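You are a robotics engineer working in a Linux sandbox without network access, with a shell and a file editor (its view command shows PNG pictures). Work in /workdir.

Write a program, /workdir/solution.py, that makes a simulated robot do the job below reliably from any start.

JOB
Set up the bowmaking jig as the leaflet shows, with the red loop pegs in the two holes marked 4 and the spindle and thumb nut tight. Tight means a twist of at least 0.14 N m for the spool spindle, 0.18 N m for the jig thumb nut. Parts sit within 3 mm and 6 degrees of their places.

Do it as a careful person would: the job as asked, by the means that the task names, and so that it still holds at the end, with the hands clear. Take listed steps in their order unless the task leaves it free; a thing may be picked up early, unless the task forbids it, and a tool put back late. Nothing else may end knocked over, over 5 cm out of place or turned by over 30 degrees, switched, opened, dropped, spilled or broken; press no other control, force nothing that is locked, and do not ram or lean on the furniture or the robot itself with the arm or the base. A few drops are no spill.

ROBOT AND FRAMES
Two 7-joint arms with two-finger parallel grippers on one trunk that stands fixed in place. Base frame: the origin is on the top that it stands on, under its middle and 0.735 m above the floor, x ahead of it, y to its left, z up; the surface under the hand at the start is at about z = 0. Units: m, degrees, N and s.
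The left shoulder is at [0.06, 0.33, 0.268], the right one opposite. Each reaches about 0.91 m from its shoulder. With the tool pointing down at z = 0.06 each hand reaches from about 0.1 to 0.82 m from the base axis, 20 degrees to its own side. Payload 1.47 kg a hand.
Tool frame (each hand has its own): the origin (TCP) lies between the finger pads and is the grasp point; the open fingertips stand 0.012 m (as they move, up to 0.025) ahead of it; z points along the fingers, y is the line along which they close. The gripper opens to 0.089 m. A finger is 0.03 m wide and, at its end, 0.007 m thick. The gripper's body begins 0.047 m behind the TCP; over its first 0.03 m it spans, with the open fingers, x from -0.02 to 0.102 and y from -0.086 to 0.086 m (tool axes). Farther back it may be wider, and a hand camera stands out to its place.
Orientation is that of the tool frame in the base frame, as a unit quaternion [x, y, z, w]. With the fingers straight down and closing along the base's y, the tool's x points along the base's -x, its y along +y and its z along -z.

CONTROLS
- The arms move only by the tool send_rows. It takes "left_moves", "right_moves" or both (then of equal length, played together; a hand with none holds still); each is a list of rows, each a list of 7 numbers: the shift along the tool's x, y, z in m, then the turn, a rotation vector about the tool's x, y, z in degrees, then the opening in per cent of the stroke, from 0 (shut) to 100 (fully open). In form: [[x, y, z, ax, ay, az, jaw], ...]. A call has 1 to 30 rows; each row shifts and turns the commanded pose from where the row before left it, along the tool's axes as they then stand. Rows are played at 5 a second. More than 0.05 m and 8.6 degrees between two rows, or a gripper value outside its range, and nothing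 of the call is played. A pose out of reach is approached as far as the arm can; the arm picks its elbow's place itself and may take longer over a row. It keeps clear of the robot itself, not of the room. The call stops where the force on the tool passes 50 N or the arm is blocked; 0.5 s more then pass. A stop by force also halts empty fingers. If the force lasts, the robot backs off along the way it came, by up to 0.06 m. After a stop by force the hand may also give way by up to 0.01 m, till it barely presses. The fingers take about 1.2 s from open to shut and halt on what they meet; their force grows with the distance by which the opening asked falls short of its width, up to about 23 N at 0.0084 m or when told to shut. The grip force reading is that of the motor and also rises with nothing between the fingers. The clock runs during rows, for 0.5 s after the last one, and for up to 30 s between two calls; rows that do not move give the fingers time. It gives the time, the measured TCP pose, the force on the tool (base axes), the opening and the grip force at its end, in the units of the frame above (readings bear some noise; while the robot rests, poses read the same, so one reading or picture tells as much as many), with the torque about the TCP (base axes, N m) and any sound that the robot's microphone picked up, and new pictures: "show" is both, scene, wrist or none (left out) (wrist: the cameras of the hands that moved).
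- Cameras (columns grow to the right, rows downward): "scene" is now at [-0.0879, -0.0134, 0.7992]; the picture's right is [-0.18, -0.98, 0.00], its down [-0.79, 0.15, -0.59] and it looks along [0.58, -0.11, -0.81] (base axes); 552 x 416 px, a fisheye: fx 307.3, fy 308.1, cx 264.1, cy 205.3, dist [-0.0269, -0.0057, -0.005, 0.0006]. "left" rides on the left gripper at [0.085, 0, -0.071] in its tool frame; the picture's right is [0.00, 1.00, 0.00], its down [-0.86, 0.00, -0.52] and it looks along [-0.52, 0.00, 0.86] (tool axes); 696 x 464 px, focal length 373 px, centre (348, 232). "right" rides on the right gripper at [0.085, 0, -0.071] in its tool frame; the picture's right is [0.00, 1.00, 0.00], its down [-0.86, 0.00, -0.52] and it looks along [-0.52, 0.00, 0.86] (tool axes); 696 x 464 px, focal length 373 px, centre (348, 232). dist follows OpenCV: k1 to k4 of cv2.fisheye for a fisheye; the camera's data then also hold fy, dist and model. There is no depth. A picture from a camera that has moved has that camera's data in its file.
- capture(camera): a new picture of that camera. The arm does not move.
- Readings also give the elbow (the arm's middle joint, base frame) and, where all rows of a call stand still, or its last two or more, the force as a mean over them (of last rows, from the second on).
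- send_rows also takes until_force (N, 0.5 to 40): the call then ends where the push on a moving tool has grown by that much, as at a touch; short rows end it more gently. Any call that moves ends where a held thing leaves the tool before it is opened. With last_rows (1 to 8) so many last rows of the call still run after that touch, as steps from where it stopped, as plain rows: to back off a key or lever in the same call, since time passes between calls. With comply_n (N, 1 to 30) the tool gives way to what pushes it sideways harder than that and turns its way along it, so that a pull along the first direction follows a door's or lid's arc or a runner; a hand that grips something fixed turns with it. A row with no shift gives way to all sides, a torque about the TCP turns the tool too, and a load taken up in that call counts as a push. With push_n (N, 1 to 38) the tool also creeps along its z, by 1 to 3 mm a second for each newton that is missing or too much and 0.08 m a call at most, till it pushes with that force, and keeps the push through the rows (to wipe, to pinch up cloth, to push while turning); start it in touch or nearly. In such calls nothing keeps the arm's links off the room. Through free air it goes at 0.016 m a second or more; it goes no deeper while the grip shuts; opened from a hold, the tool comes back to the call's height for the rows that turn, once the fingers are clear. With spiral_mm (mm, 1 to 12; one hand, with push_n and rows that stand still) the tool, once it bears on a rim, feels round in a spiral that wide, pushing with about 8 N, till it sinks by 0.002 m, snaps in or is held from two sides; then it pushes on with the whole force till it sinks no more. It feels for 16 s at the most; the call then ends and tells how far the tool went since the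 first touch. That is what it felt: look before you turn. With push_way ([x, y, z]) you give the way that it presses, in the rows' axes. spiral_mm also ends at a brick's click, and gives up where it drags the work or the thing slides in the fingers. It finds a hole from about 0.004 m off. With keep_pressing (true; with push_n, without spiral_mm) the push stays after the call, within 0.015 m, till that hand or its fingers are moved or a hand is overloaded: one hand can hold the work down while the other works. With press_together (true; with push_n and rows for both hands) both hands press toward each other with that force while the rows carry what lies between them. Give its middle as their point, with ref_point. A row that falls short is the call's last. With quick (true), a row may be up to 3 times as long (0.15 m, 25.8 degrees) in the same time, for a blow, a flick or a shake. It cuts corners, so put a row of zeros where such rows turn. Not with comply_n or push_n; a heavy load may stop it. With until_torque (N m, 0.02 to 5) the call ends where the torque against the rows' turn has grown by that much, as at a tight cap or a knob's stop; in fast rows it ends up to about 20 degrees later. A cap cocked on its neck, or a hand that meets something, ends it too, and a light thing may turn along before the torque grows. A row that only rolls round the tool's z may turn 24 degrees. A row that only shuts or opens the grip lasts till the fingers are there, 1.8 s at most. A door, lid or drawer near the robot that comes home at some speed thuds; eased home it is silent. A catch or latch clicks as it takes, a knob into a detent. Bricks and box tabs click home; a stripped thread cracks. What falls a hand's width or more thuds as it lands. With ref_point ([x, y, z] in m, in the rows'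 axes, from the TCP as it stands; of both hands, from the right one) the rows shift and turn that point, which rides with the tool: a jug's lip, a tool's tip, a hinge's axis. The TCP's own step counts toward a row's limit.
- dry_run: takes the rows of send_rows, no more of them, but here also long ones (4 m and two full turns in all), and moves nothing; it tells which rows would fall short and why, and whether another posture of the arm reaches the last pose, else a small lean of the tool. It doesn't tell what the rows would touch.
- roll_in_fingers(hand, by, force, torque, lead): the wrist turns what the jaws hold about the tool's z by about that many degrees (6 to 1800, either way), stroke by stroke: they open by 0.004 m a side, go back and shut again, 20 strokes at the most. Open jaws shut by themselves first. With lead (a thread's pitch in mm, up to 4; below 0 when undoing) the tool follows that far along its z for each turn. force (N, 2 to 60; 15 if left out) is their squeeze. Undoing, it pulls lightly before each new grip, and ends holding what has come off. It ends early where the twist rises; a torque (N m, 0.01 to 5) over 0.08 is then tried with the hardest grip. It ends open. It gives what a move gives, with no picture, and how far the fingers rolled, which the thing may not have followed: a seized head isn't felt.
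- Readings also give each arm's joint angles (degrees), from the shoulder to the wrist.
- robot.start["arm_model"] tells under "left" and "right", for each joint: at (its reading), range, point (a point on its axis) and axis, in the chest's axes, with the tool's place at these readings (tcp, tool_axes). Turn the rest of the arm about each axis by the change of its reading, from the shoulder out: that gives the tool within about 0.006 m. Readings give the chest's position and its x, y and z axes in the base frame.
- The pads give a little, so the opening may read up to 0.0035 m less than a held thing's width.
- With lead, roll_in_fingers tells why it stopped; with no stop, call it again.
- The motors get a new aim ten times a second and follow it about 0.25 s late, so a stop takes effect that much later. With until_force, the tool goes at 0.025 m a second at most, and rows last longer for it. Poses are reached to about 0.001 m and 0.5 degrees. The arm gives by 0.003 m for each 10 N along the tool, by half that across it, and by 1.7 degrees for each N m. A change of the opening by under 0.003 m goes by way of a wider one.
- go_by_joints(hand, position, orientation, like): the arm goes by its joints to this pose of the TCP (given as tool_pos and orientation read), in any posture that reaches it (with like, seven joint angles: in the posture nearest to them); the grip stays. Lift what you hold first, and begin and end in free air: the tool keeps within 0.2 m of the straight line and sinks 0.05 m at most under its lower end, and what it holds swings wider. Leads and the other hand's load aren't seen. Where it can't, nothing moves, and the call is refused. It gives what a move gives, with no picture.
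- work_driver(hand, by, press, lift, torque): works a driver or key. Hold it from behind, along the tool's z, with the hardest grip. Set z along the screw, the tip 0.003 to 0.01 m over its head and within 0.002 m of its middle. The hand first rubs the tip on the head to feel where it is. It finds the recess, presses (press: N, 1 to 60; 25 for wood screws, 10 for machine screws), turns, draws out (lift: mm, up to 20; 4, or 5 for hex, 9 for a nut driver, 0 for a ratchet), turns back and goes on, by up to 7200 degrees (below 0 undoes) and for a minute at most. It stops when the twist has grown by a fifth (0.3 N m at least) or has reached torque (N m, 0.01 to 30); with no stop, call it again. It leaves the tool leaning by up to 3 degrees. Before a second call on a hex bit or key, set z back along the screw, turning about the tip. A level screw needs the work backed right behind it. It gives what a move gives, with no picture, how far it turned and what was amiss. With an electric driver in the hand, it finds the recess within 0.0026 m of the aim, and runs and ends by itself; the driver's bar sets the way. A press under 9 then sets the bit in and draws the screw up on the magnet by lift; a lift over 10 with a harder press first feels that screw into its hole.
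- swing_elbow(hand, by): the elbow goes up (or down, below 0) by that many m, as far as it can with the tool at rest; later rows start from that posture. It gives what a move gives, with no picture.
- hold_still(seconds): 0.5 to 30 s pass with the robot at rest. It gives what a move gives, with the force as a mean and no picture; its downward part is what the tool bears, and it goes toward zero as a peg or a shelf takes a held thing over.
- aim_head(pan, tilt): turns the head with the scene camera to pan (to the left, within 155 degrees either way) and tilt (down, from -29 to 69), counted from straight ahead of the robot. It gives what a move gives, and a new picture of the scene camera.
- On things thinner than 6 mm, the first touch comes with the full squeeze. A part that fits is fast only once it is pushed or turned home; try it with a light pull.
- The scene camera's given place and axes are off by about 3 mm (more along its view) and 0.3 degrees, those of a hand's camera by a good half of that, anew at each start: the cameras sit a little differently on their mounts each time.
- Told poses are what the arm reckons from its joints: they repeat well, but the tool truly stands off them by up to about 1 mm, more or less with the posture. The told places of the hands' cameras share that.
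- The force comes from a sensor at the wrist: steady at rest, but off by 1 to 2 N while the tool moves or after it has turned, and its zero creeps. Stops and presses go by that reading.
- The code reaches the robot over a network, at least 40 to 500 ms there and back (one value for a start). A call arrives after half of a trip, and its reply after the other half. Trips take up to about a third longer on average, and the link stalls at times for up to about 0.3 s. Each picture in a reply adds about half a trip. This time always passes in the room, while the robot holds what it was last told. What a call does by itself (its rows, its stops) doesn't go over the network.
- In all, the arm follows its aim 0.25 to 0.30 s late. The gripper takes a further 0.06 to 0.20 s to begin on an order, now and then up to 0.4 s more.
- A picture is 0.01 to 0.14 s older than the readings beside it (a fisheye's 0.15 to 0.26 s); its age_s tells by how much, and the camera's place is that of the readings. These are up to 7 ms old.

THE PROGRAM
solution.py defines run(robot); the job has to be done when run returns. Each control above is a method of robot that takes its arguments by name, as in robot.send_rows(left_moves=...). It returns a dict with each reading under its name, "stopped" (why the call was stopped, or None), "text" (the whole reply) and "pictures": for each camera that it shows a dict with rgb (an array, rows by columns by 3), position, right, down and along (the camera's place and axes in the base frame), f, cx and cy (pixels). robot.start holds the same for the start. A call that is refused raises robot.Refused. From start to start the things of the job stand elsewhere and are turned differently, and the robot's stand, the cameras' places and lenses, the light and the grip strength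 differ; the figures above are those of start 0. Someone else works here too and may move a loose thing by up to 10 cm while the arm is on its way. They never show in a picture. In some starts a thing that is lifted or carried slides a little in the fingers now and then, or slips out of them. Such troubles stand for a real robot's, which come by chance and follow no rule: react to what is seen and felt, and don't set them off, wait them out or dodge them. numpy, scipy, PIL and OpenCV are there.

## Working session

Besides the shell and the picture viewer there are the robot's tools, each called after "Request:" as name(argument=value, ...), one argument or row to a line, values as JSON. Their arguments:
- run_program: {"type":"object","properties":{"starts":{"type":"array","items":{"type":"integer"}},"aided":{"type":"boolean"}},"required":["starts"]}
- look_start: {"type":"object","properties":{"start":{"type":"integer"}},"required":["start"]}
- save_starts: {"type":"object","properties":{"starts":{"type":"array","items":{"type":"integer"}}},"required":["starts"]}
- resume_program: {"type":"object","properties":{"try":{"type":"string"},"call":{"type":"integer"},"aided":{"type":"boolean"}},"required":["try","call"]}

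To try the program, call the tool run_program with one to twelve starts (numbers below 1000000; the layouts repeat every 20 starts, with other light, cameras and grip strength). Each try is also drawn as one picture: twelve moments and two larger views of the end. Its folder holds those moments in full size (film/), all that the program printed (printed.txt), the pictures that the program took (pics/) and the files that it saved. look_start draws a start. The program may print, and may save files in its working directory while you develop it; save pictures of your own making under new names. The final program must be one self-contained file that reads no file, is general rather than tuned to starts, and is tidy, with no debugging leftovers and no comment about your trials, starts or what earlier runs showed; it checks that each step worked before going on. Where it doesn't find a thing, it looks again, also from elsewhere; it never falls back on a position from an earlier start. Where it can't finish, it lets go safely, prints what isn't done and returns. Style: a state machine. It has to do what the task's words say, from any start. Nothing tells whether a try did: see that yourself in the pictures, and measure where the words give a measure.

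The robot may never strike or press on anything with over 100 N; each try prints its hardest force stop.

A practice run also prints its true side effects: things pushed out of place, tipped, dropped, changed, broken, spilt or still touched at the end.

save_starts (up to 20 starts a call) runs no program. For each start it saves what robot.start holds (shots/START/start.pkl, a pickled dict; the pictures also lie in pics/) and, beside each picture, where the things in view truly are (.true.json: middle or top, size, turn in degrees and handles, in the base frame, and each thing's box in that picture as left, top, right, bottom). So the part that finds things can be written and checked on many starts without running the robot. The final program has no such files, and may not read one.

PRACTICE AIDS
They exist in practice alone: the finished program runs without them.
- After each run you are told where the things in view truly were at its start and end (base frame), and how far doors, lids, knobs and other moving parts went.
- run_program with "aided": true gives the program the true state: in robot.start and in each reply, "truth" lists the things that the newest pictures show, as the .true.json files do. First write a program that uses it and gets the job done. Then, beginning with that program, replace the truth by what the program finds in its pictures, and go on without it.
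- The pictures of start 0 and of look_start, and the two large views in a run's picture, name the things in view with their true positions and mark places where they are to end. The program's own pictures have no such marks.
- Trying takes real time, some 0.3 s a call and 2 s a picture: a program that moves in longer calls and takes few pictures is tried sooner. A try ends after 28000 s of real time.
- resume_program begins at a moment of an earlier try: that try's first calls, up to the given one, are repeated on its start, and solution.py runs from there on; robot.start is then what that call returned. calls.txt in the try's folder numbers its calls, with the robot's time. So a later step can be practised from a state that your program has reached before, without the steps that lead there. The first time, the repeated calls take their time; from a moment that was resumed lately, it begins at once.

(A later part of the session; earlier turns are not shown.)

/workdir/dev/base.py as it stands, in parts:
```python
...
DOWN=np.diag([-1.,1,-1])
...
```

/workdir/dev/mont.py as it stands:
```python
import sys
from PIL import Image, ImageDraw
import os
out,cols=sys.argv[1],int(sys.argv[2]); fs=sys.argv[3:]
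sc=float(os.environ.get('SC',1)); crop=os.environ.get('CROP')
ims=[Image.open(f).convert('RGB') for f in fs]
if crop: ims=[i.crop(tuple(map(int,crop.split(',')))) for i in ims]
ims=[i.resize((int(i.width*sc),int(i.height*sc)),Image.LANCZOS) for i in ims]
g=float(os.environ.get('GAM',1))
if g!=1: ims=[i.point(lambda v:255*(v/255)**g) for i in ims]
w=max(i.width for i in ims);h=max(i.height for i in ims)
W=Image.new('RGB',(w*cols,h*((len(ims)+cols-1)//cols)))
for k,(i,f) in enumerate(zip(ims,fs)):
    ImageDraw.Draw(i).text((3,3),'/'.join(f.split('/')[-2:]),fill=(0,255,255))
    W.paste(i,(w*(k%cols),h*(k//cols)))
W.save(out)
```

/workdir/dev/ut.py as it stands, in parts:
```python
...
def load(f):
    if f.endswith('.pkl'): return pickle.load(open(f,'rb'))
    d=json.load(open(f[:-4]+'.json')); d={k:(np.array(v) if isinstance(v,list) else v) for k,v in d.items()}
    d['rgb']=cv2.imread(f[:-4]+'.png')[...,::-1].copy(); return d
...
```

```bash
cd /workdir/runs; d=$(ls -d 0*|tail -1); cd $d; pwd; cut -c1-600 printed.txt | head -50
```

```text
/workdir/runs/008_start0
roll 0.24 t 578.4 [0.4305, -0.1549, 0.1269] [0.995, 0.103, 0.0, 0.001] F [0.2, 0.1, 0.0] T [-0.04, 0.06, 0.02] w 0.038 g 0.1 J7 13.1 ['fingers rolled: 2.0', 'strokes: 2', 'stopped: the twist at the wrist rose to the torque asked for']
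   TRUTH spool spindle [0.43, -0.155, 0.074] 6.0 0 [0.036, 0.111]
   TRUTH jig thumb nut [0.43, -0.155, 0.107] 48.0 0 [0.101, 0.113]
   TRUTH bowmaking jig [0.43, -0.01, 0.027] -90.0 0 [0.009, 0.045]
roll 0.3 t 596.0 [0.4299, -0.1546, 0.1261] [0.768, -0.641, 0.001, 0.0] F [0.3, -0.3, 0.0] T [0.03, 0.06, 0.01] w 0.038 g 0.1 J7 104.5 ['fingers rolled: 90.0', 'strokes: 3']
   TRUTH spool spindle [0.43, -0.155, 0.074] 6.0 0 [0.036, 0.111]
   TRUTH jig thumb nut [0.43, -0.155, 0.107] 46.0 0 [0.101, 0.113]
   TRUTH bowmaking jig [0.43, -0.01, 0.027] -90.0 0 [0.009, 0.045]
roll 0.4 t 611.4 [0.4299, -0.1546, 0.1259] [-0.576, 0.817, -0.001, 0.0] F [0.3, 0.0, -0.2] T [0.0, 0.06, 0.01] w 0.0395 g 0.1 J7 134.4 ['fingers rolled: 90.0', 'strokes: 2']
   TRUTH spool spindle [0.43, -0.155, 0.074] 6.0 0 [0.036, 0.111]
   TRUTH jig thumb nut [0.43, -0.155, 0.107] 44.0 0 [0.101, 0.113]
   TRUTH bowmaking jig [0.43, -0.01, 0.027] -90.0 0 [0.009, 0.045]
roll 0.6 t 633.2 [0.4302, -0.1549, 0.1261] [0.77, -0.637, 0.001, 0.002] F [0.7, -0.3, 0.1] T [0.03, 0.12, 0.0] w 0.0393 g 0.0 J7 104.1 ['fingers rolled: 90.0', 'strokes: 2']
   TRUTH spool spindle [0.43, -0.155, 0.074] 6.0 0 [0.036, 0.111]
   TRUTH jig thumb nut [0.43, -0.155, 0.107] 33.0 0 [0.101, 0.113]
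   TRUTH bowmaking jig [0.43, -0.01, 0.027] -90.0 0 [0.009, 0.045]
grip right 50 0.0445 0.0 [0.6, -0.2, -0.1] 634.6
0.8600947856903076 {'stopped': None, 'right hand would fall short': "row 1, 2 (row 1: the arm would meet the robot's body; short by 0.009 m and 0.0 degrees; no clear posture reaches the last pose from here)", 'pictures': {}} 
TEXT right hand would fall short: row 1, 2 (row 1: the arm would meet the robot's body; short by 0.009 m and 0.0 degrees; no clear posture reaches the last pose from here)
0.775984525680542 {'stopped': None, 'right hand would fall short': "row 2 (row 2: the arm would meet the robot's body; short by 0.186 m and 0.0 degrees; no clear posture reaches the last pose from here; it does with the tool turned by [-15.0, -3.0, 0.0] degrees about the base axes)", 'pictures': {}} 
TEXT right hand would fall short: row 2 (row 2: the arm would meet the robot's body; short by 0.186 m and 0.0 degrees; no clear posture reaches the last pose from here; it does with the tool turned by [-15.0, -3.0, 0.0] degrees about the base axes)
1.0321731567382812 {'stopped': None, 'right hand would fall short': 'row 1, 2 (row 1: the arm would meet the other arm; short by 0.104 m and 0.0 degrees; no clear posture reaches the last pose from here; it does with the tool turned by [12.0, -8.0, 0.0] degrees about the base axes)', 'pictures': {}} 
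TEXT right hand would fall short: row 1, 2 (row 1: the arm would meet the other arm; short by 0.104 m and 0.0 degrees; no clear posture reaches the last pose from here; it does with the tool turned by [12.0, -8.0, 0.0] degrees about the base axes)
{'stopped': None, 'text': 'every row is in reach', 'every row is in reach': '', 'truth': [{'name': 'tall dowel', 'centre': [0.421, 0.03, 0.078], 'size': [0.01, 0.01, 0.12], 'yaw': -78.0, 'tilt': 0, 'foot_top_z': [0.018, 0.138]}, {'name': 'tall dowel', 'centre': [0.439, 0.03, 0.078], 'size': [0.01, 0.01, 0.12], 'yaw': -79.0, 'tilt': 0, 'foot_top_z': [0.018, 0.138]}, {'name': 'loop peg', 'centre': [0.43, 0.131, 0.053], 'size': [0.016, 0.016, 0.066], 'yaw': -85.0, 'tilt': 0, 'foot_top_z': [0.02, 0.086]}, {'name': 'loop peg', 'centre': [0.43, -0.071, 0.053], 'size': [0.016, 0.016, 0.066], 'yaw': -
same [[0.9, 0.2, -0.3], [-0.7, -0.5, -0.2], [-0.2, 0.5, 1.0], [0.5, -0.7, -0.3], [-0.3, 0.8, -0.4], [0.5, -0.4, 0.5]]
same [[-0.3, 0.4, 0.1], [0.5, -0.2, 0.0], [0.4, -0.1, -0.1], [-0.5, -0.1, 0.0], [-0.5, -0.2, 0.0], [0.4, -0.4, -0.2]]
same [[-0.6, 0.5, -0.2], [0.3, -0.8, -0.4], [-0.7, 0.4, 1.1], [0.4, 0.1, -0.3], [0.4, 0.1, -0.3], [-0.7, -0.6, -0.3]]
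same [[-0.5, -0.4, 0.2], [0.3, -0.4, 0.0], [0.5, 0.7, -0.1], [0.2, -0.5, 0.0], [-0.8, -0.1, -0.3], [0.5, 0.7, -0.2]]
same [[0.8, -0.1, -0.7], [-0.2, 0.1, 0.5], [-0.1, 0.2, -1.0], [-0.1, 0.5, 0.5], [-0.3, -0.6, 0.2], [0.1, 0.4, 0.1]]
half [[0.2, 0.2, -0.1], [0.3, 0.3, -0.1], [0.3, 0.3, -0.1], [0.1, -0.9, -0.3], [0.2, -0.1, -0.3], [0.2, -0.1, -0.3]]
half [[0.0, 0.0, -1.0], [-0.1, 0.1, 0.1], [-0.1, 0.1, 0.0], [-0.2, -1.1, 0.1], [-0.1, 0.4, 0.0], [-0.1, 0.3, 0.0]]
half [[0.0, -0.6, 0.2], [0.1, -0.4, 0.2], [0.1, -0.4, 0.2], [-0.7, -0.0, -0.1], [-0.7, -0.0, -0.1], [0.5, 0.6, -0.0]]
half [[0.9, -0.6, -0.1], [-0.0, -0.2, -0.1], [-0.0, -0.2, -0.1], [-0.0, -0.1, -0.1], [0.1, 1.0, 1.0], [-0.0, -0.2, -0.3]]
half [[0.3, -1.0, -0.0], [0.2, -0.9, -0.2], [-0.7, 0.3, -0.3], [0.3, 0.2, -0.3], [0.1, -0.0, 0.7], [-0.9, 0.4, -0.4]]
desc [[-0.3, -0.3, -0.9], [-0.4, -0.1, 0.8], [0.2, -0.1, -0.2], [0.4, 0.1, -0.0], [-0.4, -0.3, -0.2], [0.2, 0.3, 0.3]]
desc [[0.0, 0.2, -0.8], [0.8, -0.2, -0.1], [-0.4, -0.1, 0.1], [-0.3, -0.4, -0.1], [0.0, 0.8, 0.3], [0.0, -0.5, 0.5]]
desc [[0.0, 0.1, -1.6], [0.5, 0.3, -0.1], [-0.7, 0.1, 0.4], [-0.4, -0.5, 0.1], [1.0, 0.2, -0.1], [-0.7, -0.4, -0.3]]
desc [[0.3, -0.6, -0.7], [-0.2, 0.6, -0.0], [0.1, 0.2, 0.3], [0.2, -0.3, -0.2], [0.2, 0.1, -0.2], [-0.7, -0.2, 0.4]]
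desc [[-0.1, -0.1, -1.4], [0.0, -0.3, 1.0], [0.1, 0.2, -0.1], [0.0, 0.0, -0.6], [0.2, 0.0, 0.1], [-0.8, 0.0, 0.2]]
```

```bash
cd /workdir
cat >> dev/ut.py <<'E'
def fray(p,u,v):
    x=(u-p['cx'])/p['f']; y=(v-p['cy'])/p['fy']; td=np.hypot(x,y); t=td; k=p['dist']
    for _ in range(10): t=td/(1+k[0]*t**2+k[1]*t**4+k[2]*t**6+k[3]*t**8)
    return p['along']*np.cos(t)+np.sin(t)*(p['right']*x+p['down']*y)/td
def fonz(p,u,v,z):
    d=fray(p,u,v); return p['position']+d*(z-p['position'][2])/d[2]
def fproj(p,X):
    d=np.asarray(X)-p['position']; x,y,z=d@p['right'],d@p['down'],d@p['along']; r=np.hypot(x,y); t=np.arctan2(r,z); k=p['dist']
    td=t*(1+k[0]*t**2+k[1]*t**4+k[2]*t**6+k[3]*t**8)
    return np.stack([p['cx']+p['f']*td*x/r,p['cy']+p['fy']*td*y/r],-1)
E
python3 - <<'E'
import sys; sys.path.insert(0,'/workdir/dev')
from ut import *
ims=[]
for s,z in ((7,0.0),(7,-0.735),(4,0.0)):
    p=load(f'shots/{s}/pics/000_scene.png')
    xs=np.arange(1.1,-0.5,-0.0025); ys=np.arange(1.0,-0.8,-0.0025)
    X=np.stack([*np.meshgrid(xs,ys,indexing='ij'),np.full((len(xs),len(ys)),z)],-1)
    uv=fproj(p,X).astype(np.float32); im=cv2.remap(p['rgb'],uv[...,0],uv[...,1],cv2.INTER_CUBIC)
    for y in np.arange(-0.8,1.01,0.1):
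        c=int((1.0-y)/0.0025); im[::6,min(c,719)]=(0,255,255); cv2.putText(im,f'{y:.1f}',(c,12),0,0.35,(255,255,0))
    for x in np.arange(-0.4,1.1,0.1):
        c=int((1.1-x)/0.0025); im[c,::6]=(0,255,255); cv2.putText(im,f'{x:.1f}',(0,c),0,0.35,(255,255,0))
    ims.append(im)
cv2.imwrite('/tmp/m.png',np.hstack(ims)[...,::-1])
E
```

```text
(no output)
```

View /tmp/m.png

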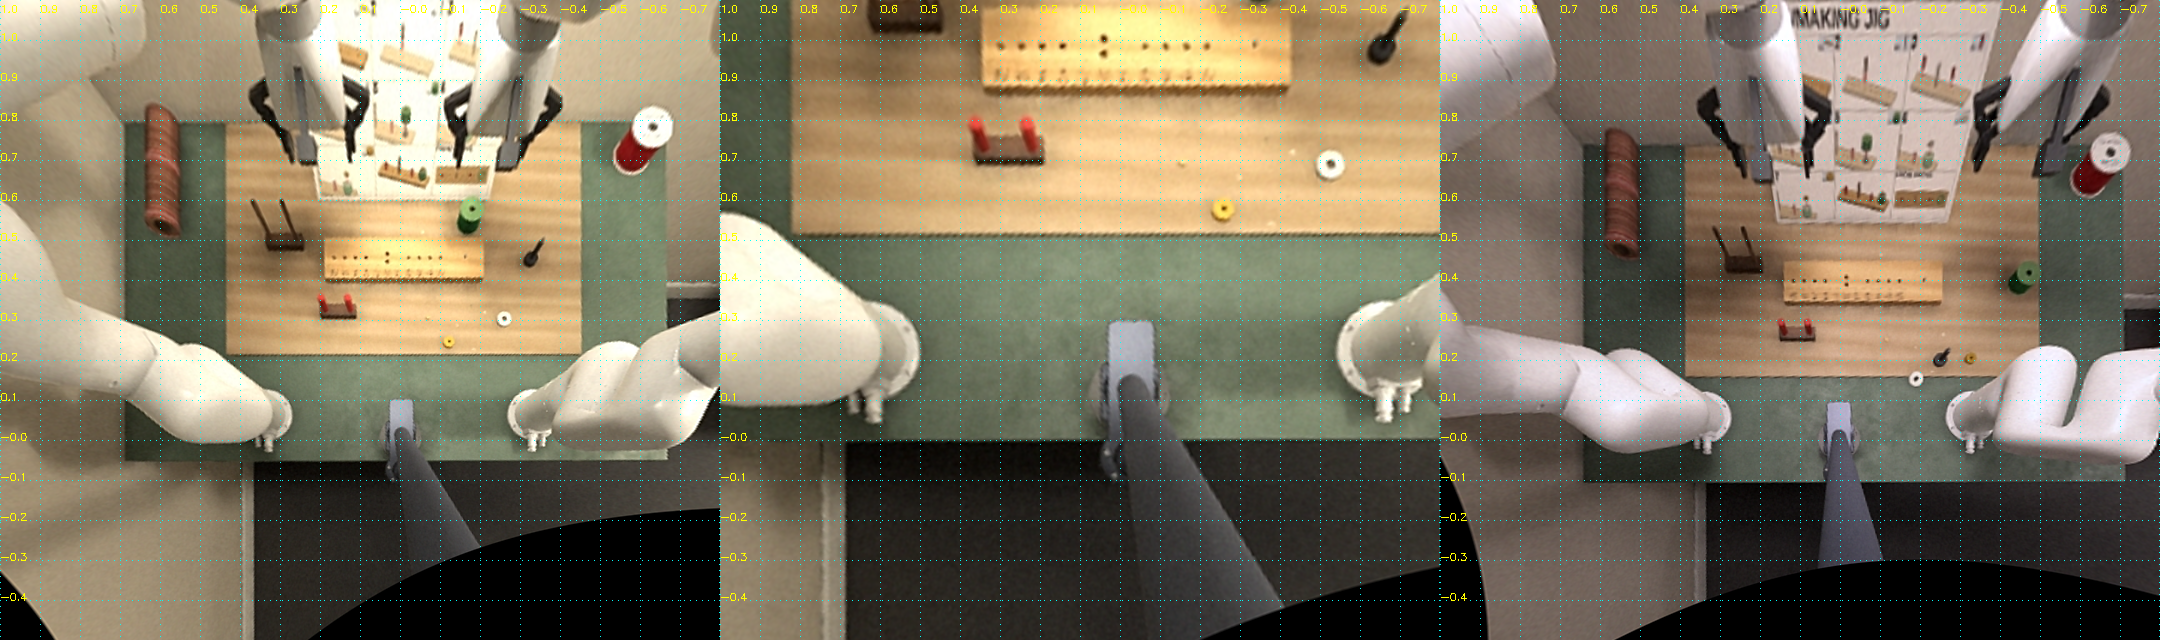

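```bash
cd /workdir
cat > dev/s1_geom.py <<'E'
import re
from dataclasses import dataclass, replace

import cv2
import numpy as np
from scipy import ndimage, optimize
from scipy.spatial.transform import Rotation

# ---------------------------------------------------------------- geometry

UP = np.array([0.0, 0.0, 1.0])


def unit(v):
    return v / np.maximum(np.linalg.norm(v, axis=-1, keepdims=True), 1e-12)


def wrap(degrees):
    return (degrees + 180.0) % 360.0 - 180.0


def heading(v):
    return np.degrees(np.arctan2(v[1], v[0]))


def direction(degrees):
    return np.array([np.cos(np.radians(degrees)), np.sin(np.radians(degrees)), 0.0])


def angle_between(a, b):
    return np.degrees(np.arctan2(np.linalg.norm(np.cross(a, b)), np.dot(a, b)))


def turn(rotation_vector):
    return Rotation.from_rotvec(rotation_vector).as_matrix()


def swing(a, b):
    """The shortest rotation that takes direction a to direction b."""
    return turn(unit(np.cross(a, b)) * np.radians(angle_between(a, b)))


def frame(position, rotation):
    pose = np.eye(4)
    pose[:3, :3], pose[:3, 3] = rotation, position
    return pose


def shifted(pose, by):
    return frame(pose[:3, 3] + by, pose[:3, :3])


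def at_height(pose, z):
    return shifted(pose, UP * (z - pose[2, 3]))


def to_outer(pose, points):
    return points @ pose[:3, :3].T + pose[:3, 3]


def to_inner(pose, points):
    return (points - pose[:3, 3]) @ pose[:3, :3]


def tool_rotation(yaw, lean=0.0):
    """Fingers down with the camera on the side `yaw`; a positive lean raises the camera."""
    return turn(UP * np.radians(yaw)) @ np.diag([1.0, -1.0, -1.0]) @ turn([0, np.radians(lean), 0])


def tool_yaw(rotation):
    return heading(swing(rotation[:, 2], -UP) @ rotation[:, 0])


def between(a, b, share):
    step = Rotation.from_matrix(a[:3, :3].T @ b[:3, :3]).as_rotvec()
    return frame(a[:3, 3] + share * (b[:3, 3] - a[:3, 3]), a[:3, :3] @ turn(share * step))


E
cat > dev/arm0.py <<'E'
STROKE = 0.089
class Arm:
    def __init__(self, robot, side):
        self.robot, self.side = robot, side
        self.reply = robot.start
        self.shoulder = np.array(robot.start["chest position"]) + robot.start["arm_model"][side]["point"][0]
        self.jaw = 100.0
    def read(self, name): return np.array(self.reply[f"{self.side}_{name}"], float)
    @property
    def pose(self): return frame(self.read("tool_pos"), Rotation.from_quat(self.read("orientation")).as_matrix())
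    def bearing(self, position): return heading(position - self.shoulder)
    def twist(self, pose): return wrap(tool_yaw(pose[:3, :3]) - self.bearing(pose[:3, 3]))
    def rows(self, path, step=0.045, angle=8.0):
        rows, last = [], self.pose
        for goal in path:
            apart = np.linalg.inv(last) @ goal
            count = int(np.ceil(max(np.linalg.norm(apart[:3, 3]) / step, np.degrees(Rotation.from_matrix(apart[:3, :3]).magnitude()) / angle, 1e-6)))
            poses = [between(last, goal, i / count) for i in range(count + 1)]
            for a, b in zip(poses, poses[1:]):
                row = np.linalg.inv(a) @ b
                rows.append([*map(float, row[:3, 3]), *map(float, Rotation.from_matrix(row[:3, :3]).as_rotvec(degrees=True)), self.jaw])
            last = goal
        return rows
    def send(self, rows, **options):
        for i in range(0, len(rows), 30):
            self.reply = self.robot.send_rows(**{f"{self.side}_moves": rows[i:i + 30]}, **options)
            if self.reply["stopped"]: return False
        return True
    def move(self, *path, step=0.045, **options):
        ok=self.send(self.rows(path, step) + [[0.0] * 6 + [self.jaw]], **options)
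        err=np.linalg.norm(self.pose[:3,3]-path[-1][:3,3])
        if (not ok or err>0.003) and not options: print('MOVE off',self.side,path[-1][:3,3].round(3),round(err,4),self.reply['stopped'],self.read('joint angles'))
        el=self.read('elbow'); self.log.append((self.side,*self.pose[:3,3].round(3),round(self.twist(self.pose)),*el,*self.read('joint angles')))
        return ok
    log=[]
    def route(self, start, goal, height):
        a, b = at_height(start, max(height, start[2, 3])), at_height(goal, max(height, goal[2, 3]))
        ta = self.twist(a)
        count = int(max(abs(self.twist(b) - ta) / 45, np.linalg.norm(b[:3, 3] - a[:3, 3]) / 0.2)) + 1
        path = [a]
        for share in np.arange(1, count + 1) / count:
            position = a[:3, 3] + share * (b[:3, 3] - a[:3, 3])
            yaw = self.bearing(position) + ta + share * (self.twist(b) - ta)
            fingers = unit(a[:3, 2] + share * (b[:3, 2] - a[:3, 2]))
            path.append(frame(position, swing(-UP, fingers) @ tool_rotation(yaw)))
        return path + [goal]
    def reaches(self, path):
        reply = self.robot.dry_run(**{f"{self.side}_moves": self.rows(path, 2.0, 170.0)})
        if 'fall short' in reply['text']: print('DRY',self.side,path[-1][:3,3].round(3),round(self.twist(path[-1])),reply['text'][:200])
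        return "fall short" not in reply["text"]
    def travel(self, goal, height): return self.move(*self.route(self.pose, goal, height))
    def grip(self, width):
        self.jaw = float(np.clip(100 * width / STROKE, 0, 100))
        self.send([[0.0] * 6 + [self.jaw]])
    def snap(self,name,cam=None):
        cam=cam or self.side
        r=self.robot.capture(camera=cam); self.reply=r; p=r['pictures'][cam]
        pickle.dump(dict(p,truth=r.get('truth'),tool=self.pose,width=float(self.read('gripper_width')),side=self.side),open(name+'.pkl','wb'))
        cv2.imwrite(name+'.png',p['rgb'][...,::-1]); return r.get('truth')
import pickle
E
cat > dev/d1.py <<'E'
def run(robot):
    L,R=Arm(robot,'left'),Arm(robot,'right')
    T=robot.start['truth']
    get=lambda n,T:[t for t in T if t['name'].endswith(n)]
    jig=np.array(get('bowmaking jig',T)[0]['centre'])
    park={L:frame([0.36,0.36,0.30],tool_rotation(0)),R:frame([0.36,-0.48,0.30],tool_rotation(0))}
    for a,y in ((L,0.25),(R,-0.28)):
        for k,x in enumerate((0.46,0.28)):
            a.travel(frame([x,y,0.32],tool_rotation(0,15)),0.3); a.snap(f'survey_{a.side}{k}')
        a.travel(park[a],0.3)
    robot.aim_head(pan=0,tilt=60); T=L.snap('scene','scene')
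    rng=np.random.default_rng(int(jig[0]*1e4+abs(get('nut',T)[0]['centre'][1])*1e5))
    def handle(a,name,t,zg,drop):
        c=np.array(t['centre']); top=t['foot_top_z'][1]; kind=name.rstrip('01')
        b=a.bearing(c); yaw=min((0,180,90,-90) if kind in('spool','washer','nut','spindle') else (0,),key=lambda y:abs(wrap(y-180))+(1000 if abs(wrap(y-b))>160 else 0))
        y2=yaw+(70 if wrap(yaw-b)<0 else -70)
        p1=frame([*c[:2],max(top+0.045,0.11)],tool_rotation(y2)); p2=frame([*c[:2],max(top+0.04,0.09)],tool_rotation(yaw)); g=at_height(p2,zg)
        a.grip(0.089)
        if not a.reaches(a.route(a.pose,p1,0.19)+[p2,g]): return False
        a.travel(p1,0.19); a.snap(name+'_a'); a.move(p2); a.snap(name+'_b')
        if t['tilt']>3 or (kind in ('spool','washer','nut','spindle') and (abs(c[0]-jig[0])<0.09 and abs(c[1]-jig[1])<0.26 and yaw%180 or abs(c[1]-jig[1]-0.16)<0.1 and abs(c[0]-jig[0]+0.12)<0.07)): return True
        a.grip(t['size'][0]+0.02); a.move(g,step=0.02); a.move(g); a.snap(name+'_open'); a.grip(0); a.snap(name+'_grip')
        print(name,'grip force',a.read('grip_force'),a.read('gripper_width'))
        a.move(shifted(g,UP*0.05),step=0.02); a.snap(name+'_held')
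        if drop is None:
            if kind in('dowel','peg'):
                o=frame([jig[0]+0.009*(kind=='dowel'),jig[1]+(0.04 if kind=='dowel' else 0.1416),zg+0.028],tool_rotation(180 if abs(wrap(180-a.bearing(jig+[0,0.1,0])))<160 else 0))
                a.travel(o,zg+0.06); a.snap(name+'_over'); a.travel(shifted(g,UP*0.03),zg+0.06); a.move(shifted(g,UP*0.03))
            else:
                a.move(g,step=0.01); a.grip(t['size'][0]+0.02); a.move(p2); return True
        spot=jig+drop if drop is not None else jig+[-0.13,-0.02,0]
        a.travel(frame([*spot[:2],zg+0.05],tool_rotation(a.bearing(spot)+rng.uniform(-120,120),40)),zg+0.07); a.grip(0.089)
        robot.hold_still(seconds=2); a.move(at_height(a.pose,0.3))
        T=a.snap(name+'_fellscene','scene')
        a.travel(frame([spot[0]+0.05,spot[1],0.3],tool_rotation(0,15)),0.3); T=a.snap(name+'_fell')
        ts=get(kind if kind!='peg' else 'loop peg',T)
        if not ts: return True
        t=max(ts,key=lambda t:t['tilt']); c=np.array(t['centre']); print('fell',name,spot.round(3),t)
        for k,d in enumerate((-50,50)):
            p=frame([*c[:2],0.16],tool_rotation(a.bearing(c)+d,10))
            if a.reaches(a.route(a.pose,p,0.2)): a.travel(p,0.2); a.snap(f'{name}_lie{k}')
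        return True
    for a,y in ((L,0.04),(R,-0.03)):
        c=jig+[0,y,0]
        for k,(d,z) in enumerate(((-130,0.15),(0,0.19),(130,0.15))):
            a.travel(frame([*c[:2],z],tool_rotation(a.bearing(c)+d)),0.19 if k==0 else 0.15); a.snap(f'cal_{a.side}{k}')
        if a is L:
            handle(L,'dowel0',get('dowel',T)[1],0.105,None)
            handle(L,'peg0',get('loop peg',T)[0],0.07,np.array([0.10,0.1,0]))
            L.travel(park[L],0.2)
    for n,zg in (('spindle',0.055),('spool',0.045),('washer',0.036),('nut',0.036)):
        T2=R.snap('tmp','scene'); t=(get(n,T2) or get(n,T))[0]
        drop=np.array([rng.uniform(-0.14,0.05),rng.uniform(-0.33,-0.25),0]) if rng.random()<0.5 else None
        if not handle(R,n,t,zg,drop):
            R.travel(park[R],0.2); handle(L,n,t,zg,None); L.travel(park[L],0.2)
    pickle.dump(Arm.log,open('log.pk','wb'))
E
cat dev/s1_geom.py dev/arm0.py dev/d1.py > solution.py
```

```text
(no output)
```

Request:
run_program(
  starts=[4,6,10,11,13,16,25,42],
  aided=true,
)

```text
start 4: the program crashed; ended at 7 s after 2 calls; force stops 0; side effects: none; picture: runs/009_start4/film.png
truly, at the start (base frame, m): tall dowel middle [0.431, 0.26, 0.072], turned -90.0 degrees; tall dowel middle [0.431, 0.2, 0.072], turned -90.0 degrees; loop peg middle [0.261, 0.13, 0.047], turned -90.0 degrees; loop peg middle [0.261, 0.07, 0.047], turned -90.0 degrees; wide ribbon spool middle [0.39, -0.449, 0.03], turned -141.0 degrees; tension washer middle [0.153, -0.192, 0.011], turned -28.0 degrees; spool spindle middle [0.198, -0.25, 0.047], turned 75.0 degrees; jig thumb nut middle [0.202, -0.325, 0.015], turned 141.0 degrees; bowmaking jig middle [0.38, -0.06, 0.027], turned -90.0 degrees; jig project board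 middle [0.448, -0.06, 0.015], turned -90.0 degrees; leaflet middle [0.634, -0.06, 0.142], turned -90.0 degrees
truly, at the end (base frame, m): tall dowel middle [0.431, 0.26, 0.072], turned -90.0 degrees; tall dowel middle [0.431, 0.2, 0.072], turned -90.0 degrees; loop peg middle [0.261, 0.13, 0.047], turned -90.0 degrees; loop peg middle [0.261, 0.07, 0.047], turned -90.0 degrees; wide ribbon spool middle [0.39, -0.449, 0.03], turned -141.0 degrees; tension washer middle [0.153, -0.192, 0.011], turned -28.0 degrees; spool spindle middle [0.198, -0.25, 0.047], turned 75.0 degrees; jig thumb nut middle [0.202, -0.325, 0.015], turned 141.0 degrees; bowmaking jig middle [0.38, -0.06, 0.027], turned -90.0 degrees; jig project board middle [0.448, -0.06, 0.015], turned -90.0 degrees; leaflet middle [0.634, -0.06, 0.142], turned -90.0 degrees; thin jute mesh roll middle [0.588, 0.52, 0.031], turned 0.0 degrees
Traceback (most recent call last):
  File "solution.py", line 147, in run
    a.travel(frame([x,y,0.32],tool_rotation(0,15)),0.3); a.snap(f'survey_{a.side}{k}')
                                                         ~~~~~~^^^^^^^^^^^^^^^^^^^^^^^
  File "solution.py", line 136, in snap
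    pickle.dump(dict(p,truth=r.get('truth'),tool=self.pose,width=float(self.read('gripper_width')),side=self.side),open(name+'.pkl','wb'))
                                                 ^^^^^^^^^
  File "solution.py", line 88, in pose
    def pose(self): return frame(self.read("tool_pos"), Rotation.from_quat(self.read("orientation")).as_matrix())
                                 ~~~~~~~~~^^^^^^^^^^^^
  File "solution.py", line 86, in read
    def read(self, name): return np.array(self.reply[f"{self.side}_{name}"], float)
                                          ~~~~~~~~~~^^^^^^^^^^^^^^^^^^^^^^^
KeyError: 'left_tool_pos'

start 6: the program crashed; ended at 6 s after 2 calls; force stops 0; side effects: none; picture: runs/009_start6/film.png
truly, at the start (base frame, m): tall dowel middle [0.431, 0.31, 0.072], turned -90.0 degrees; tall dowel middle [0.431, 0.25, 0.072], turned -90.0 degrees; loop peg middle [0.261, 0.18, 0.047], turned -90.0 degrees; loop peg middle [0.261, 0.12, 0.047], turned -90.0 degrees; wide ribbon spool middle [0.355, -0.275, 0.03], turned 166.0 degrees; tension washer middle [0.265, 0.232, 0.014], turned 6.0 degrees; spool spindle middle [0.088, -0.182, 0.011], turned -138.0 degrees; jig thumb nut middle [0.241, -0.219, 0.015], turned -41.0 degrees; bowmaking jig middle [0.38, -0.01, 0.027], turned -90.0 degrees; leaflet middle [0.634, -0.01, 0.142], turned -90.0 degrees; jig project board middle [0.448, -0.01, 0.015], turned -90.0 degrees
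truly, at the end (base frame, m): tall dowel middle [0.431, 0.31, 0.072], turned -90.0 degrees; tall dowel middle [0.431, 0.25, 0.072], turned -90.0 degrees; loop peg middle [0.261, 0.18, 0.047], turned -90.0 degrees; loop peg middle [0.261, 0.12, 0.047], turned -90.0 degrees; wide ribbon spool middle [0.355, -0.275, 0.03], turned 166.0 degrees; tension washer middle [0.265, 0.232, 0.014], turned 6.0 degrees; spool spindle middle [0.088, -0.182, 0.011], turned -138.0 degrees; jig thumb nut middle [0.241, -0.219, 0.015], turned -41.0 degrees; leaflet middle [0.634, -0.01, 0.142], turned -90.0 degrees; bowmaking jig middle [0.38, -0.01, 0.027], turned -90.0 degrees; jig project board middle [0.448, -0.01, 0.015], turned -90.0 degrees; thin jute mesh roll middle [0.588, 0.57, 0.031], turned 0.0 degrees
Traceback (most recent call last):
  File "solution.py", line 147, in run
    a.travel(frame([x,y,0.32],tool_rotation(0,15)),0.3); a.snap(f'survey_{a.side}{k}')
                                                         ~~~~~~^^^^^^^^^^^^^^^^^^^^^^^
  File "solution.py", line 136, in snap
    pickle.dump(dict(p,truth=r.get('truth'),tool=self.pose,width=float(self.read('gripper_width')),side=self.side),open(name+'.pkl','wb'))
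                                                 ^^^^^^^^^
  File "solution.py", line 88, in pose
    def pose(self): return frame(self.read("tool_pos"), Rotation.from_quat(self.read("orientation")).as_matrix())
                                 ~~~~~~~~~^^^^^^^^^^^^
  File "solution.py", line 86, in read
    def read(self, name): return np.array(self.reply[f"{self.side}_{name}"], float)
                                          ~~~~~~~~~~^^^^^^^^^^^^^^^^^^^^^^^
KeyError: 'left_tool_pos'

start 10: the program crashed; ended at 3 s after 2 calls; force stops 0; side effects: none; picture: runs/009_start10/film.png
truly, at the start (base frame, m): tall dowel middle [0.431, 0.36, 0.072], turned -90.0 degrees; tall dowel middle [0.431, 0.3, 0.072], turned -90.0 degrees; loop peg middle [0.261, 0.23, 0.047], turned -90.0 degrees; loop peg middle [0.261, 0.17, 0.047], turned -90.0 degrees; wide ribbon spool middle [0.481, -0.081, 0.03], turned 152.0 degrees; tension washer middle [0.314, -0.333, 0.014], turned -85.0 degrees; spool spindle middle [0.504, 0.003, 0.047], turned 23.0 degrees; jig thumb nut middle [0.219, 0.145, 0.015], turned -88.0 degrees; bowmaking jig middle [0.381, 0.04, 0.027], turned -90.0 degrees; jig project board middle [0.448, 0.04, 0.015], turned -90.0 degrees; leaflet middle [0.634, 0.04, 0.142], turned -90.0 degrees
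truly, at the end (base frame, m): tall dowel middle [0.431, 0.36, 0.072], turned -90.0 degrees; tall dowel middle [0.431, 0.3, 0.072], turned -90.0 degrees; loop peg middle [0.261, 0.23, 0.047], turned -90.0 degrees; loop peg middle [0.261, 0.17, 0.047], turned -90.0 degrees; wide ribbon spool middle [0.481, -0.081, 0.03], turned 152.0 degrees; tension washer middle [0.314, -0.333, 0.014], turned -85.0 degrees; spool spindle middle [0.504, 0.003, 0.047], turned 23.0 degrees; jig thumb nut middle [0.219, 0.145, 0.015], turned -88.0 degrees; bowmaking jig middle [0.381, 0.04, 0.027], turned -90.0 degrees; jig project board middle [0.448, 0.04, 0.015], turned -90.0 degrees; leaflet middle [0.634, 0.04, 0.142], turned -90.0 degrees
MOVE off left [0.46 0.25 0.32] 0.0759 None [ 145.9 -103.3  -20.3  118.1  -71.8  156.1 -175.5]
Traceback (most recent call last):
  File "solution.py", line 147, in run
    a.travel(frame([x,y,0.32],tool_rotation(0,15)),0.3); a.snap(f'survey_{a.side}{k}')
                                                         ~~~~~~^^^^^^^^^^^^^^^^^^^^^^^
  File "solution.py", line 136, in snap
    pickle.dump(dict(p,truth=r.get('truth'),tool=self.pose,width=float(self.read('gripper_width')),side=self.side),open(name+'.pkl','wb'))
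                                                 ^^^^^^^^^
  File "solution.py", line 88, in pose
    def pose(self): return frame(self.read("tool_pos"), Rotation.from_quat(self.read("orientation")).as_matrix())
                                 ~~~~~~~~~^^^^^^^^^^^^
  File "solution.py", line 86, in read
    def read(self, name): return np.array(self.reply[f"{self.side}_{name}"], float)
                                          ~~~~~~~~~~^^^^^^^^^^^^^^^^^^^^^^^
KeyError: 'left_tool_pos'

start 11: the program crashed; ended at 7 s after 2 calls; force stops 0; side effects: none; picture: runs/009_start11/film.png
truly, at the start (base frame, m): tall dowel middle [0.431, 0.36, 0.072], turned -90.0 degrees; tall dowel middle [0.431, 0.3, 0.072], turned -90.0 degrees; loop peg middle [0.261, 0.23, 0.047], turned -90.0 degrees; loop peg middle [0.261, 0.17, 0.047], turned -90.0 degrees; wide ribbon spool middle [0.289, -0.251, 0.03], turned 149.0 degrees; tension washer middle [0.306, -0.338, 0.014], turned -106.0 degrees; spool spindle middle [0.363, -0.302, 0.047], turned 145.0 degrees; jig thumb nut middle [0.156, -0.036, 0.013], turned -45.0 degrees; bowmaking jig middle [0.381, 0.04, 0.027], turned -90.0 degrees; leaflet middle [0.634, 0.04, 0.142], turned -90.0 degrees; jig project board middle [0.448, 0.04, 0.015], turned -90.0 degrees
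truly, at the end (base frame, m): tall dowel middle [0.431, 0.36, 0.072], turned -90.0 degrees; tall dowel middle [0.431, 0.3, 0.072], turned -90.0 degrees; loop peg middle [0.261, 0.23, 0.047], turned -90.0 degrees; loop peg middle [0.261, 0.17, 0.047], turned -90.0 degrees; wide ribbon spool middle [0.289, -0.251, 0.03], turned 149.0 degrees; tension washer middle [0.306, -0.338, 0.014], turned -106.0 degrees; spool spindle middle [0.363, -0.302, 0.047], turned 145.0 degrees; jig thumb nut middle [0.156, -0.036, 0.013], turned -45.0 degrees; bowmaking jig middle [0.381, 0.04, 0.027], turned -90.0 degrees; leaflet middle [0.634, 0.04, 0.142], turned -90.0 degrees; jig project board middle [0.448, 0.04, 0.015], turned -90.0 degrees
Traceback (most recent call last):
  File "solution.py", line 147, in run
    a.travel(frame([x,y,0.32],tool_rotation(0,15)),0.3); a.snap(f'survey_{a.side}{k}')
                                                         ~~~~~~^^^^^^^^^^^^^^^^^^^^^^^
  File "solution.py", line 136, in snap
    pickle.dump(dict(p,truth=r.get('truth'),tool=self.pose,width=float(self.read('gripper_width')),side=self.side),open(name+'.pkl','wb'))
                                                 ^^^^^^^^^
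  File "solution.py", line 88, in pose
    def pose(self): return frame(self.read("tool_pos"), Rotation.from_quat(self.read("orientation")).as_matrix())
                                 ~~~~~~~~~^^^^^^^^^^^^
  File "solution.py", line 86, in read
    def read(self, name): return np.array(self.reply[f"{self.side}_{name}"], float)
                                          ~~~~~~~~~~^^^^^^^^^^^^^^^^^^^^^^^
KeyError: 'left_tool_pos'

start 13: the program crashed; ended at 6 s after 2 calls; force stops 0; side effects: none; picture: runs/009_start13/film.png
truly, at the start (base frame, m): tall dowel middle [0.431, 0.31, 0.072], turned -90.0 degrees; tall dowel middle [0.431, 0.25, 0.072], turned -90.0 degrees; loop peg middle [0.261, 0.18, 0.047], turned -90.0 degrees; loop peg middle [0.261, 0.12, 0.047], turned -90.0 degrees; wide ribbon spool middle [0.179, -0.07, 0.03], turned 85.0 degrees; tension washer middle [0.236, -0.2, 0.014], turned -2.0 degrees; spool spindle middle [0.361, -0.394, 0.047], turned -9.0 degrees; jig thumb nut middle [0.185, 0.008, 0.015], turned 118.0 degrees; bowmaking jig middle [0.38, -0.01, 0.027], turned -90.0 degrees; jig project board middle [0.448, -0.01, 0.015], turned -90.0 degrees; leaflet middle [0.634, -0.01, 0.142], turned -90.0 degrees
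truly, at the end (base frame, m): tall dowel middle [0.431, 0.31, 0.072], turned -90.0 degrees; tall dowel middle [0.431, 0.25, 0.072], turned -90.0 degrees; loop peg middle [0.261, 0.18, 0.047], turned -90.0 degrees; loop peg middle [0.261, 0.12, 0.047], turned -90.0 degrees; wide ribbon spool middle [0.179, -0.07, 0.03], turned 85.0 degrees; tension washer middle [0.236, -0.2, 0.014], turned -2.0 degrees; spool spindle middle [0.361, -0.394, 0.047], turned -9.0 degrees; jig thumb nut middle [0.185, 0.008, 0.015], turned 118.0 degrees; bowmaking jig middle [0.38, -0.01, 0.027], turned -90.0 degrees; jig project board middle [0.448, -0.01, 0.015], turned -90.0 degrees; leaflet middle [0.634, -0.01, 0.142], turned -90.0 degrees; thin jute mesh roll middle [0.588, 0.57, 0.031], turned 0.0 degrees
Traceback (most recent call last):
  File "solution.py", line 147, in run
    a.travel(frame([x,y,0.32],tool_rotation(0,15)),0.3); a.snap(f'survey_{a.side}{k}')
                                                         ~~~~~~^^^^^^^^^^^^^^^^^^^^^^^
  File "solution.py", line 136, in snap
    pickle.dump(dict(p,truth=r.get('truth'),tool=self.pose,width=float(self.read('gripper_width')),side=self.side),open(name+'.pkl','wb'))
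                                                 ^^^^^^^^^
  File "solution.py", line 88, in pose
    def pose(self): return frame(self.read("tool_pos"), Rotation.from_quat(self.read("orientation")).as_matrix())
                                 ~~~~~~~~~^^^^^^^^^^^^
  File "solution.py", line 86, in read
    def read(self, name): return np.array(self.reply[f"{self.side}_{name}"], float)
                                          ~~~~~~~~~~^^^^^^^^^^^^^^^^^^^^^^^
KeyError: 'left_tool_pos'

start 16: the program crashed; ended at 4 s after 2 calls; force stops 0; side effects: none; picture: runs/009_start16/film.png
truly, at the start (base frame, m): tall dowel middle [0.431, 0.41, 0.072], turned -90.0 degrees; tall dowel middle [0.431, 0.35, 0.072], turned -90.0 degrees; loop peg middle [0.261, 0.28, 0.047], turned -90.0 degrees; loop peg middle [0.261, 0.22, 0.047], turned -90.0 degrees; wide ribbon spool middle [0.185, -0.136, 0.03], turned -99.0 degrees; tension washer middle [0.255, 0.361, 0.014], turned -112.0 degrees; spool spindle middle [0.499, -0.102, 0.047], turned -76.0 degrees; jig thumb nut middle [0.193, 0.193, 0.015], turned -56.0 degrees; leaflet middle [0.634, 0.09, 0.142], turned -90.0 degrees; jig project board middle [0.448, 0.09, 0.015], turned -90.0 degrees; bowmaking jig middle [0.381, 0.09, 0.027], turned -90.0 degrees
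truly, at the end (base frame, m): tall dowel middle [0.431, 0.41, 0.072], turned -90.0 degrees; tall dowel middle [0.431, 0.35, 0.072], turned -90.0 degrees; loop peg middle [0.261, 0.28, 0.047], turned -90.0 degrees; loop peg middle [0.261, 0.22, 0.047], turned -90.0 degrees; wide ribbon spool middle [0.185, -0.136, 0.03], turned -99.0 degrees; tension washer middle [0.255, 0.361, 0.014], turned -112.0 degrees; spool spindle middle [0.499, -0.102, 0.047], turned -76.0 degrees; jig thumb nut middle [0.193, 0.193, 0.015], turned -56.0 degrees; leaflet middle [0.634, 0.09, 0.142], turned -90.0 degrees; jig project board middle [0.448, 0.09, 0.015], turned -90.0 degrees; bowmaking jig middle [0.381, 0.09, 0.027], turned -90.0 degrees
MOVE off left [0.46 0.25 0.32] 0.0887 None [ 141.  -106.   -21.4  119.8  -74.3  155.6 -175.4]
Traceback (most recent call last):
  File "solution.py", line 147, in run
    a.travel(frame([x,y,0.32],tool_rotation(0,15)),0.3); a.snap(f'survey_{a.side}{k}')
                                                         ~~~~~~^^^^^^^^^^^^^^^^^^^^^^^
  File "solution.py", line 136, in snap
    pickle.dump(dict(p,truth=r.get('truth'),tool=self.pose,width=float(self.read('gripper_width')),side=self.side),open(name+'.pkl','wb'))
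                                                 ^^^^^^^^^
  File "solution.py", line 88, in pose
    def pose(self): return frame(self.read("tool_pos"), Rotation.from_quat(self.read("orientation")).as_matrix())
                                 ~~~~~~~~~^^^^^^^^^^^^
  File "solution.py", line 86, in read
    def read(self, name): return np.array(self.reply[f"{self.side}_{name}"], float)
                                          ~~~~~~~~~~^^^^^^^^^^^^^^^^^^^^^^^
KeyError: 'left_tool_pos'

start 25: the program crashed; ended at 6 s after 2 calls; force stops 0; side effects: none; picture: runs/009_start25/film.png
truly, at the start (base frame, m): tall dowel middle [0.431, 0.36, 0.072], turned -90.0 degrees; tall dowel middle [0.431, 0.3, 0.072], turned -90.0 degrees; loop peg middle [0.261, 0.23, 0.047], turned -90.0 degrees; loop peg middle [0.261, 0.17, 0.047], turned -90.0 degrees; wide ribbon spool middle [0.148, -0.134, 0.027], turned -116.0 degrees; tension washer middle [0.381, -0.217, 0.014], turned -8.0 degrees; spool spindle middle [0.361, -0.298, 0.047], turned -51.0 degrees; jig thumb nut middle [0.274, 0.028, 0.015], turned 52.0 degrees; bowmaking jig middle [0.381, 0.04, 0.027], turned -90.0 degrees; jig project board middle [0.448, 0.04, 0.015], turned -90.0 degrees; leaflet middle [0.634, 0.04, 0.142], turned -90.0 degrees
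truly, at the end (base frame, m): tall dowel middle [0.431, 0.36, 0.072], turned -90.0 degrees; tall dowel middle [0.431, 0.3, 0.072], turned -90.0 degrees; loop peg middle [0.261, 0.23, 0.047], turned -90.0 degrees; loop peg middle [0.261, 0.17, 0.047], turned -90.0 degrees; wide ribbon spool middle [0.148, -0.134, 0.027], turned -116.0 degrees; tension washer middle [0.381, -0.217, 0.014], turned -8.0 degrees; spool spindle middle [0.361, -0.298, 0.047], turned -51.0 degrees; jig thumb nut middle [0.274, 0.028, 0.015], turned 52.0 degrees; leaflet middle [0.634, 0.04, 0.142], turned -90.0 degrees; bowmaking jig middle [0.381, 0.04, 0.027], turned -90.0 degrees; jig project board middle [0.448, 0.04, 0.015], turned -90.0 degrees
Traceback (most recent call last):
  File "solution.py", line 147, in run
    a.travel(frame([x,y,0.32],tool_rotation(0,15)),0.3); a.snap(f'survey_{a.side}{k}')
                                                         ~~~~~~^^^^^^^^^^^^^^^^^^^^^^^
  File "solution.py", line 136, in snap
    pickle.dump(dict(p,truth=r.get('truth'),tool=self.pose,width=float(self.read('gripper_width')),side=self.side),open(name+'.pkl','wb'))
                                                 ^^^^^^^^^
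  File "solution.py", line 88, in pose
    def pose(self): return frame(self.read("tool_pos"), Rotation.from_quat(self.read("orientation")).as_matrix())
                                 ~~~~~~~~~^^^^^^^^^^^^
  File "solution.py", line 86, in read
    def read(self, name): return np.array(self.reply[f"{self.side}_{name}"], float)
                                          ~~~~~~~~~~^^^^^^^^^^^^^^^^^^^^^^^
KeyError: 'left_tool_pos'

start 42: the program crashed; ended at 6 s after 2 calls; force stops 0; side effects: none; picture: runs/009_start42/film.png
truly, at the start (base frame, m): tall dowel middle [0.48, 0.21, 0.072], turned -90.0 degrees; tall dowel middle [0.48, 0.15, 0.072], turned -90.0 degrees; loop peg middle [0.31, 0.08, 0.047], turned -90.0 degrees; loop peg middle [0.31, 0.02, 0.047], turned -90.0 degrees; wide ribbon spool middle [0.299, -0.38, 0.03], turned 144.0 degrees; tension washer middle [0.539, -0.109, 0.014], turned 58.0 degrees; spool spindle middle [0.258, -0.223, 0.047], turned 87.0 degrees; jig thumb nut middle [0.266, -0.023, 0.015], turned 135.0 degrees; bowmaking jig middle [0.43, -0.11, 0.027], turned -90.0 degrees; jig project board middle [0.498, -0.11, 0.015], turned -90.0 degrees; leaflet middle [0.684, -0.11, 0.142], turned -90.0 degrees
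truly, at the end (base frame, m): tall dowel middle [0.48, 0.21, 0.072], turned -90.0 degrees; tall dowel middle [0.48, 0.15, 0.072], turned -90.0 degrees; loop peg middle [0.31, 0.08, 0.047], turned -90.0 degrees; loop peg middle [0.31, 0.02, 0.047], turned -90.0 degrees; wide ribbon spool middle [0.299, -0.38, 0.03], turned 144.0 degrees; tension washer middle [0.539, -0.109, 0.014], turned 58.0 degrees; spool spindle middle [0.258, -0.223, 0.047], turned 87.0 degrees; jig thumb nut middle [0.266, -0.023, 0.015], turned 135.0 degrees; bowmaking jig middle [0.43, -0.11, 0.027], turned -90.0 degrees; jig project board middle [0.498, -0.11, 0.015], turned -90.0 degrees; leaflet middle [0.684, -0.11, 0.142], turned -90.0 degrees; thin jute mesh roll middle [0.638, 0.47, 0.031], turned 0.0 degrees
Traceback (most recent call last):
  File "solution.py", line 147, in run
    a.travel(frame([x,y,0.32],tool_rotation(0,15)),0.3); a.snap(f'survey_{a.side}{k}')
                                                         ~~~~~~^^^^^^^^^^^^^^^^^^^^^^^
  File "solution.py", line 136, in snap
    pickle.dump(dict(p,truth=r.get('truth'),tool=self.pose,width=float(self.read('gripper_width')),side=self.side),open(name+'.pkl','wb'))
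                                                 ^^^^^^^^^
  File "solution.py", line 88, in pose
    def pose(self): return frame(self.read("tool_pos"), Rotation.from_quat(self.read("orientation")).as_matrix())
                                 ~~~~~~~~~^^^^^^^^^^^^
  File "solution.py", line 86, in read
    def read(self, name): return np.array(self.reply[f"{self.side}_{name}"], float)
                                          ~~~~~~~~~~^^^^^^^^^^^^^^^^^^^^^^^
KeyError: 'left_tool_pos'
```

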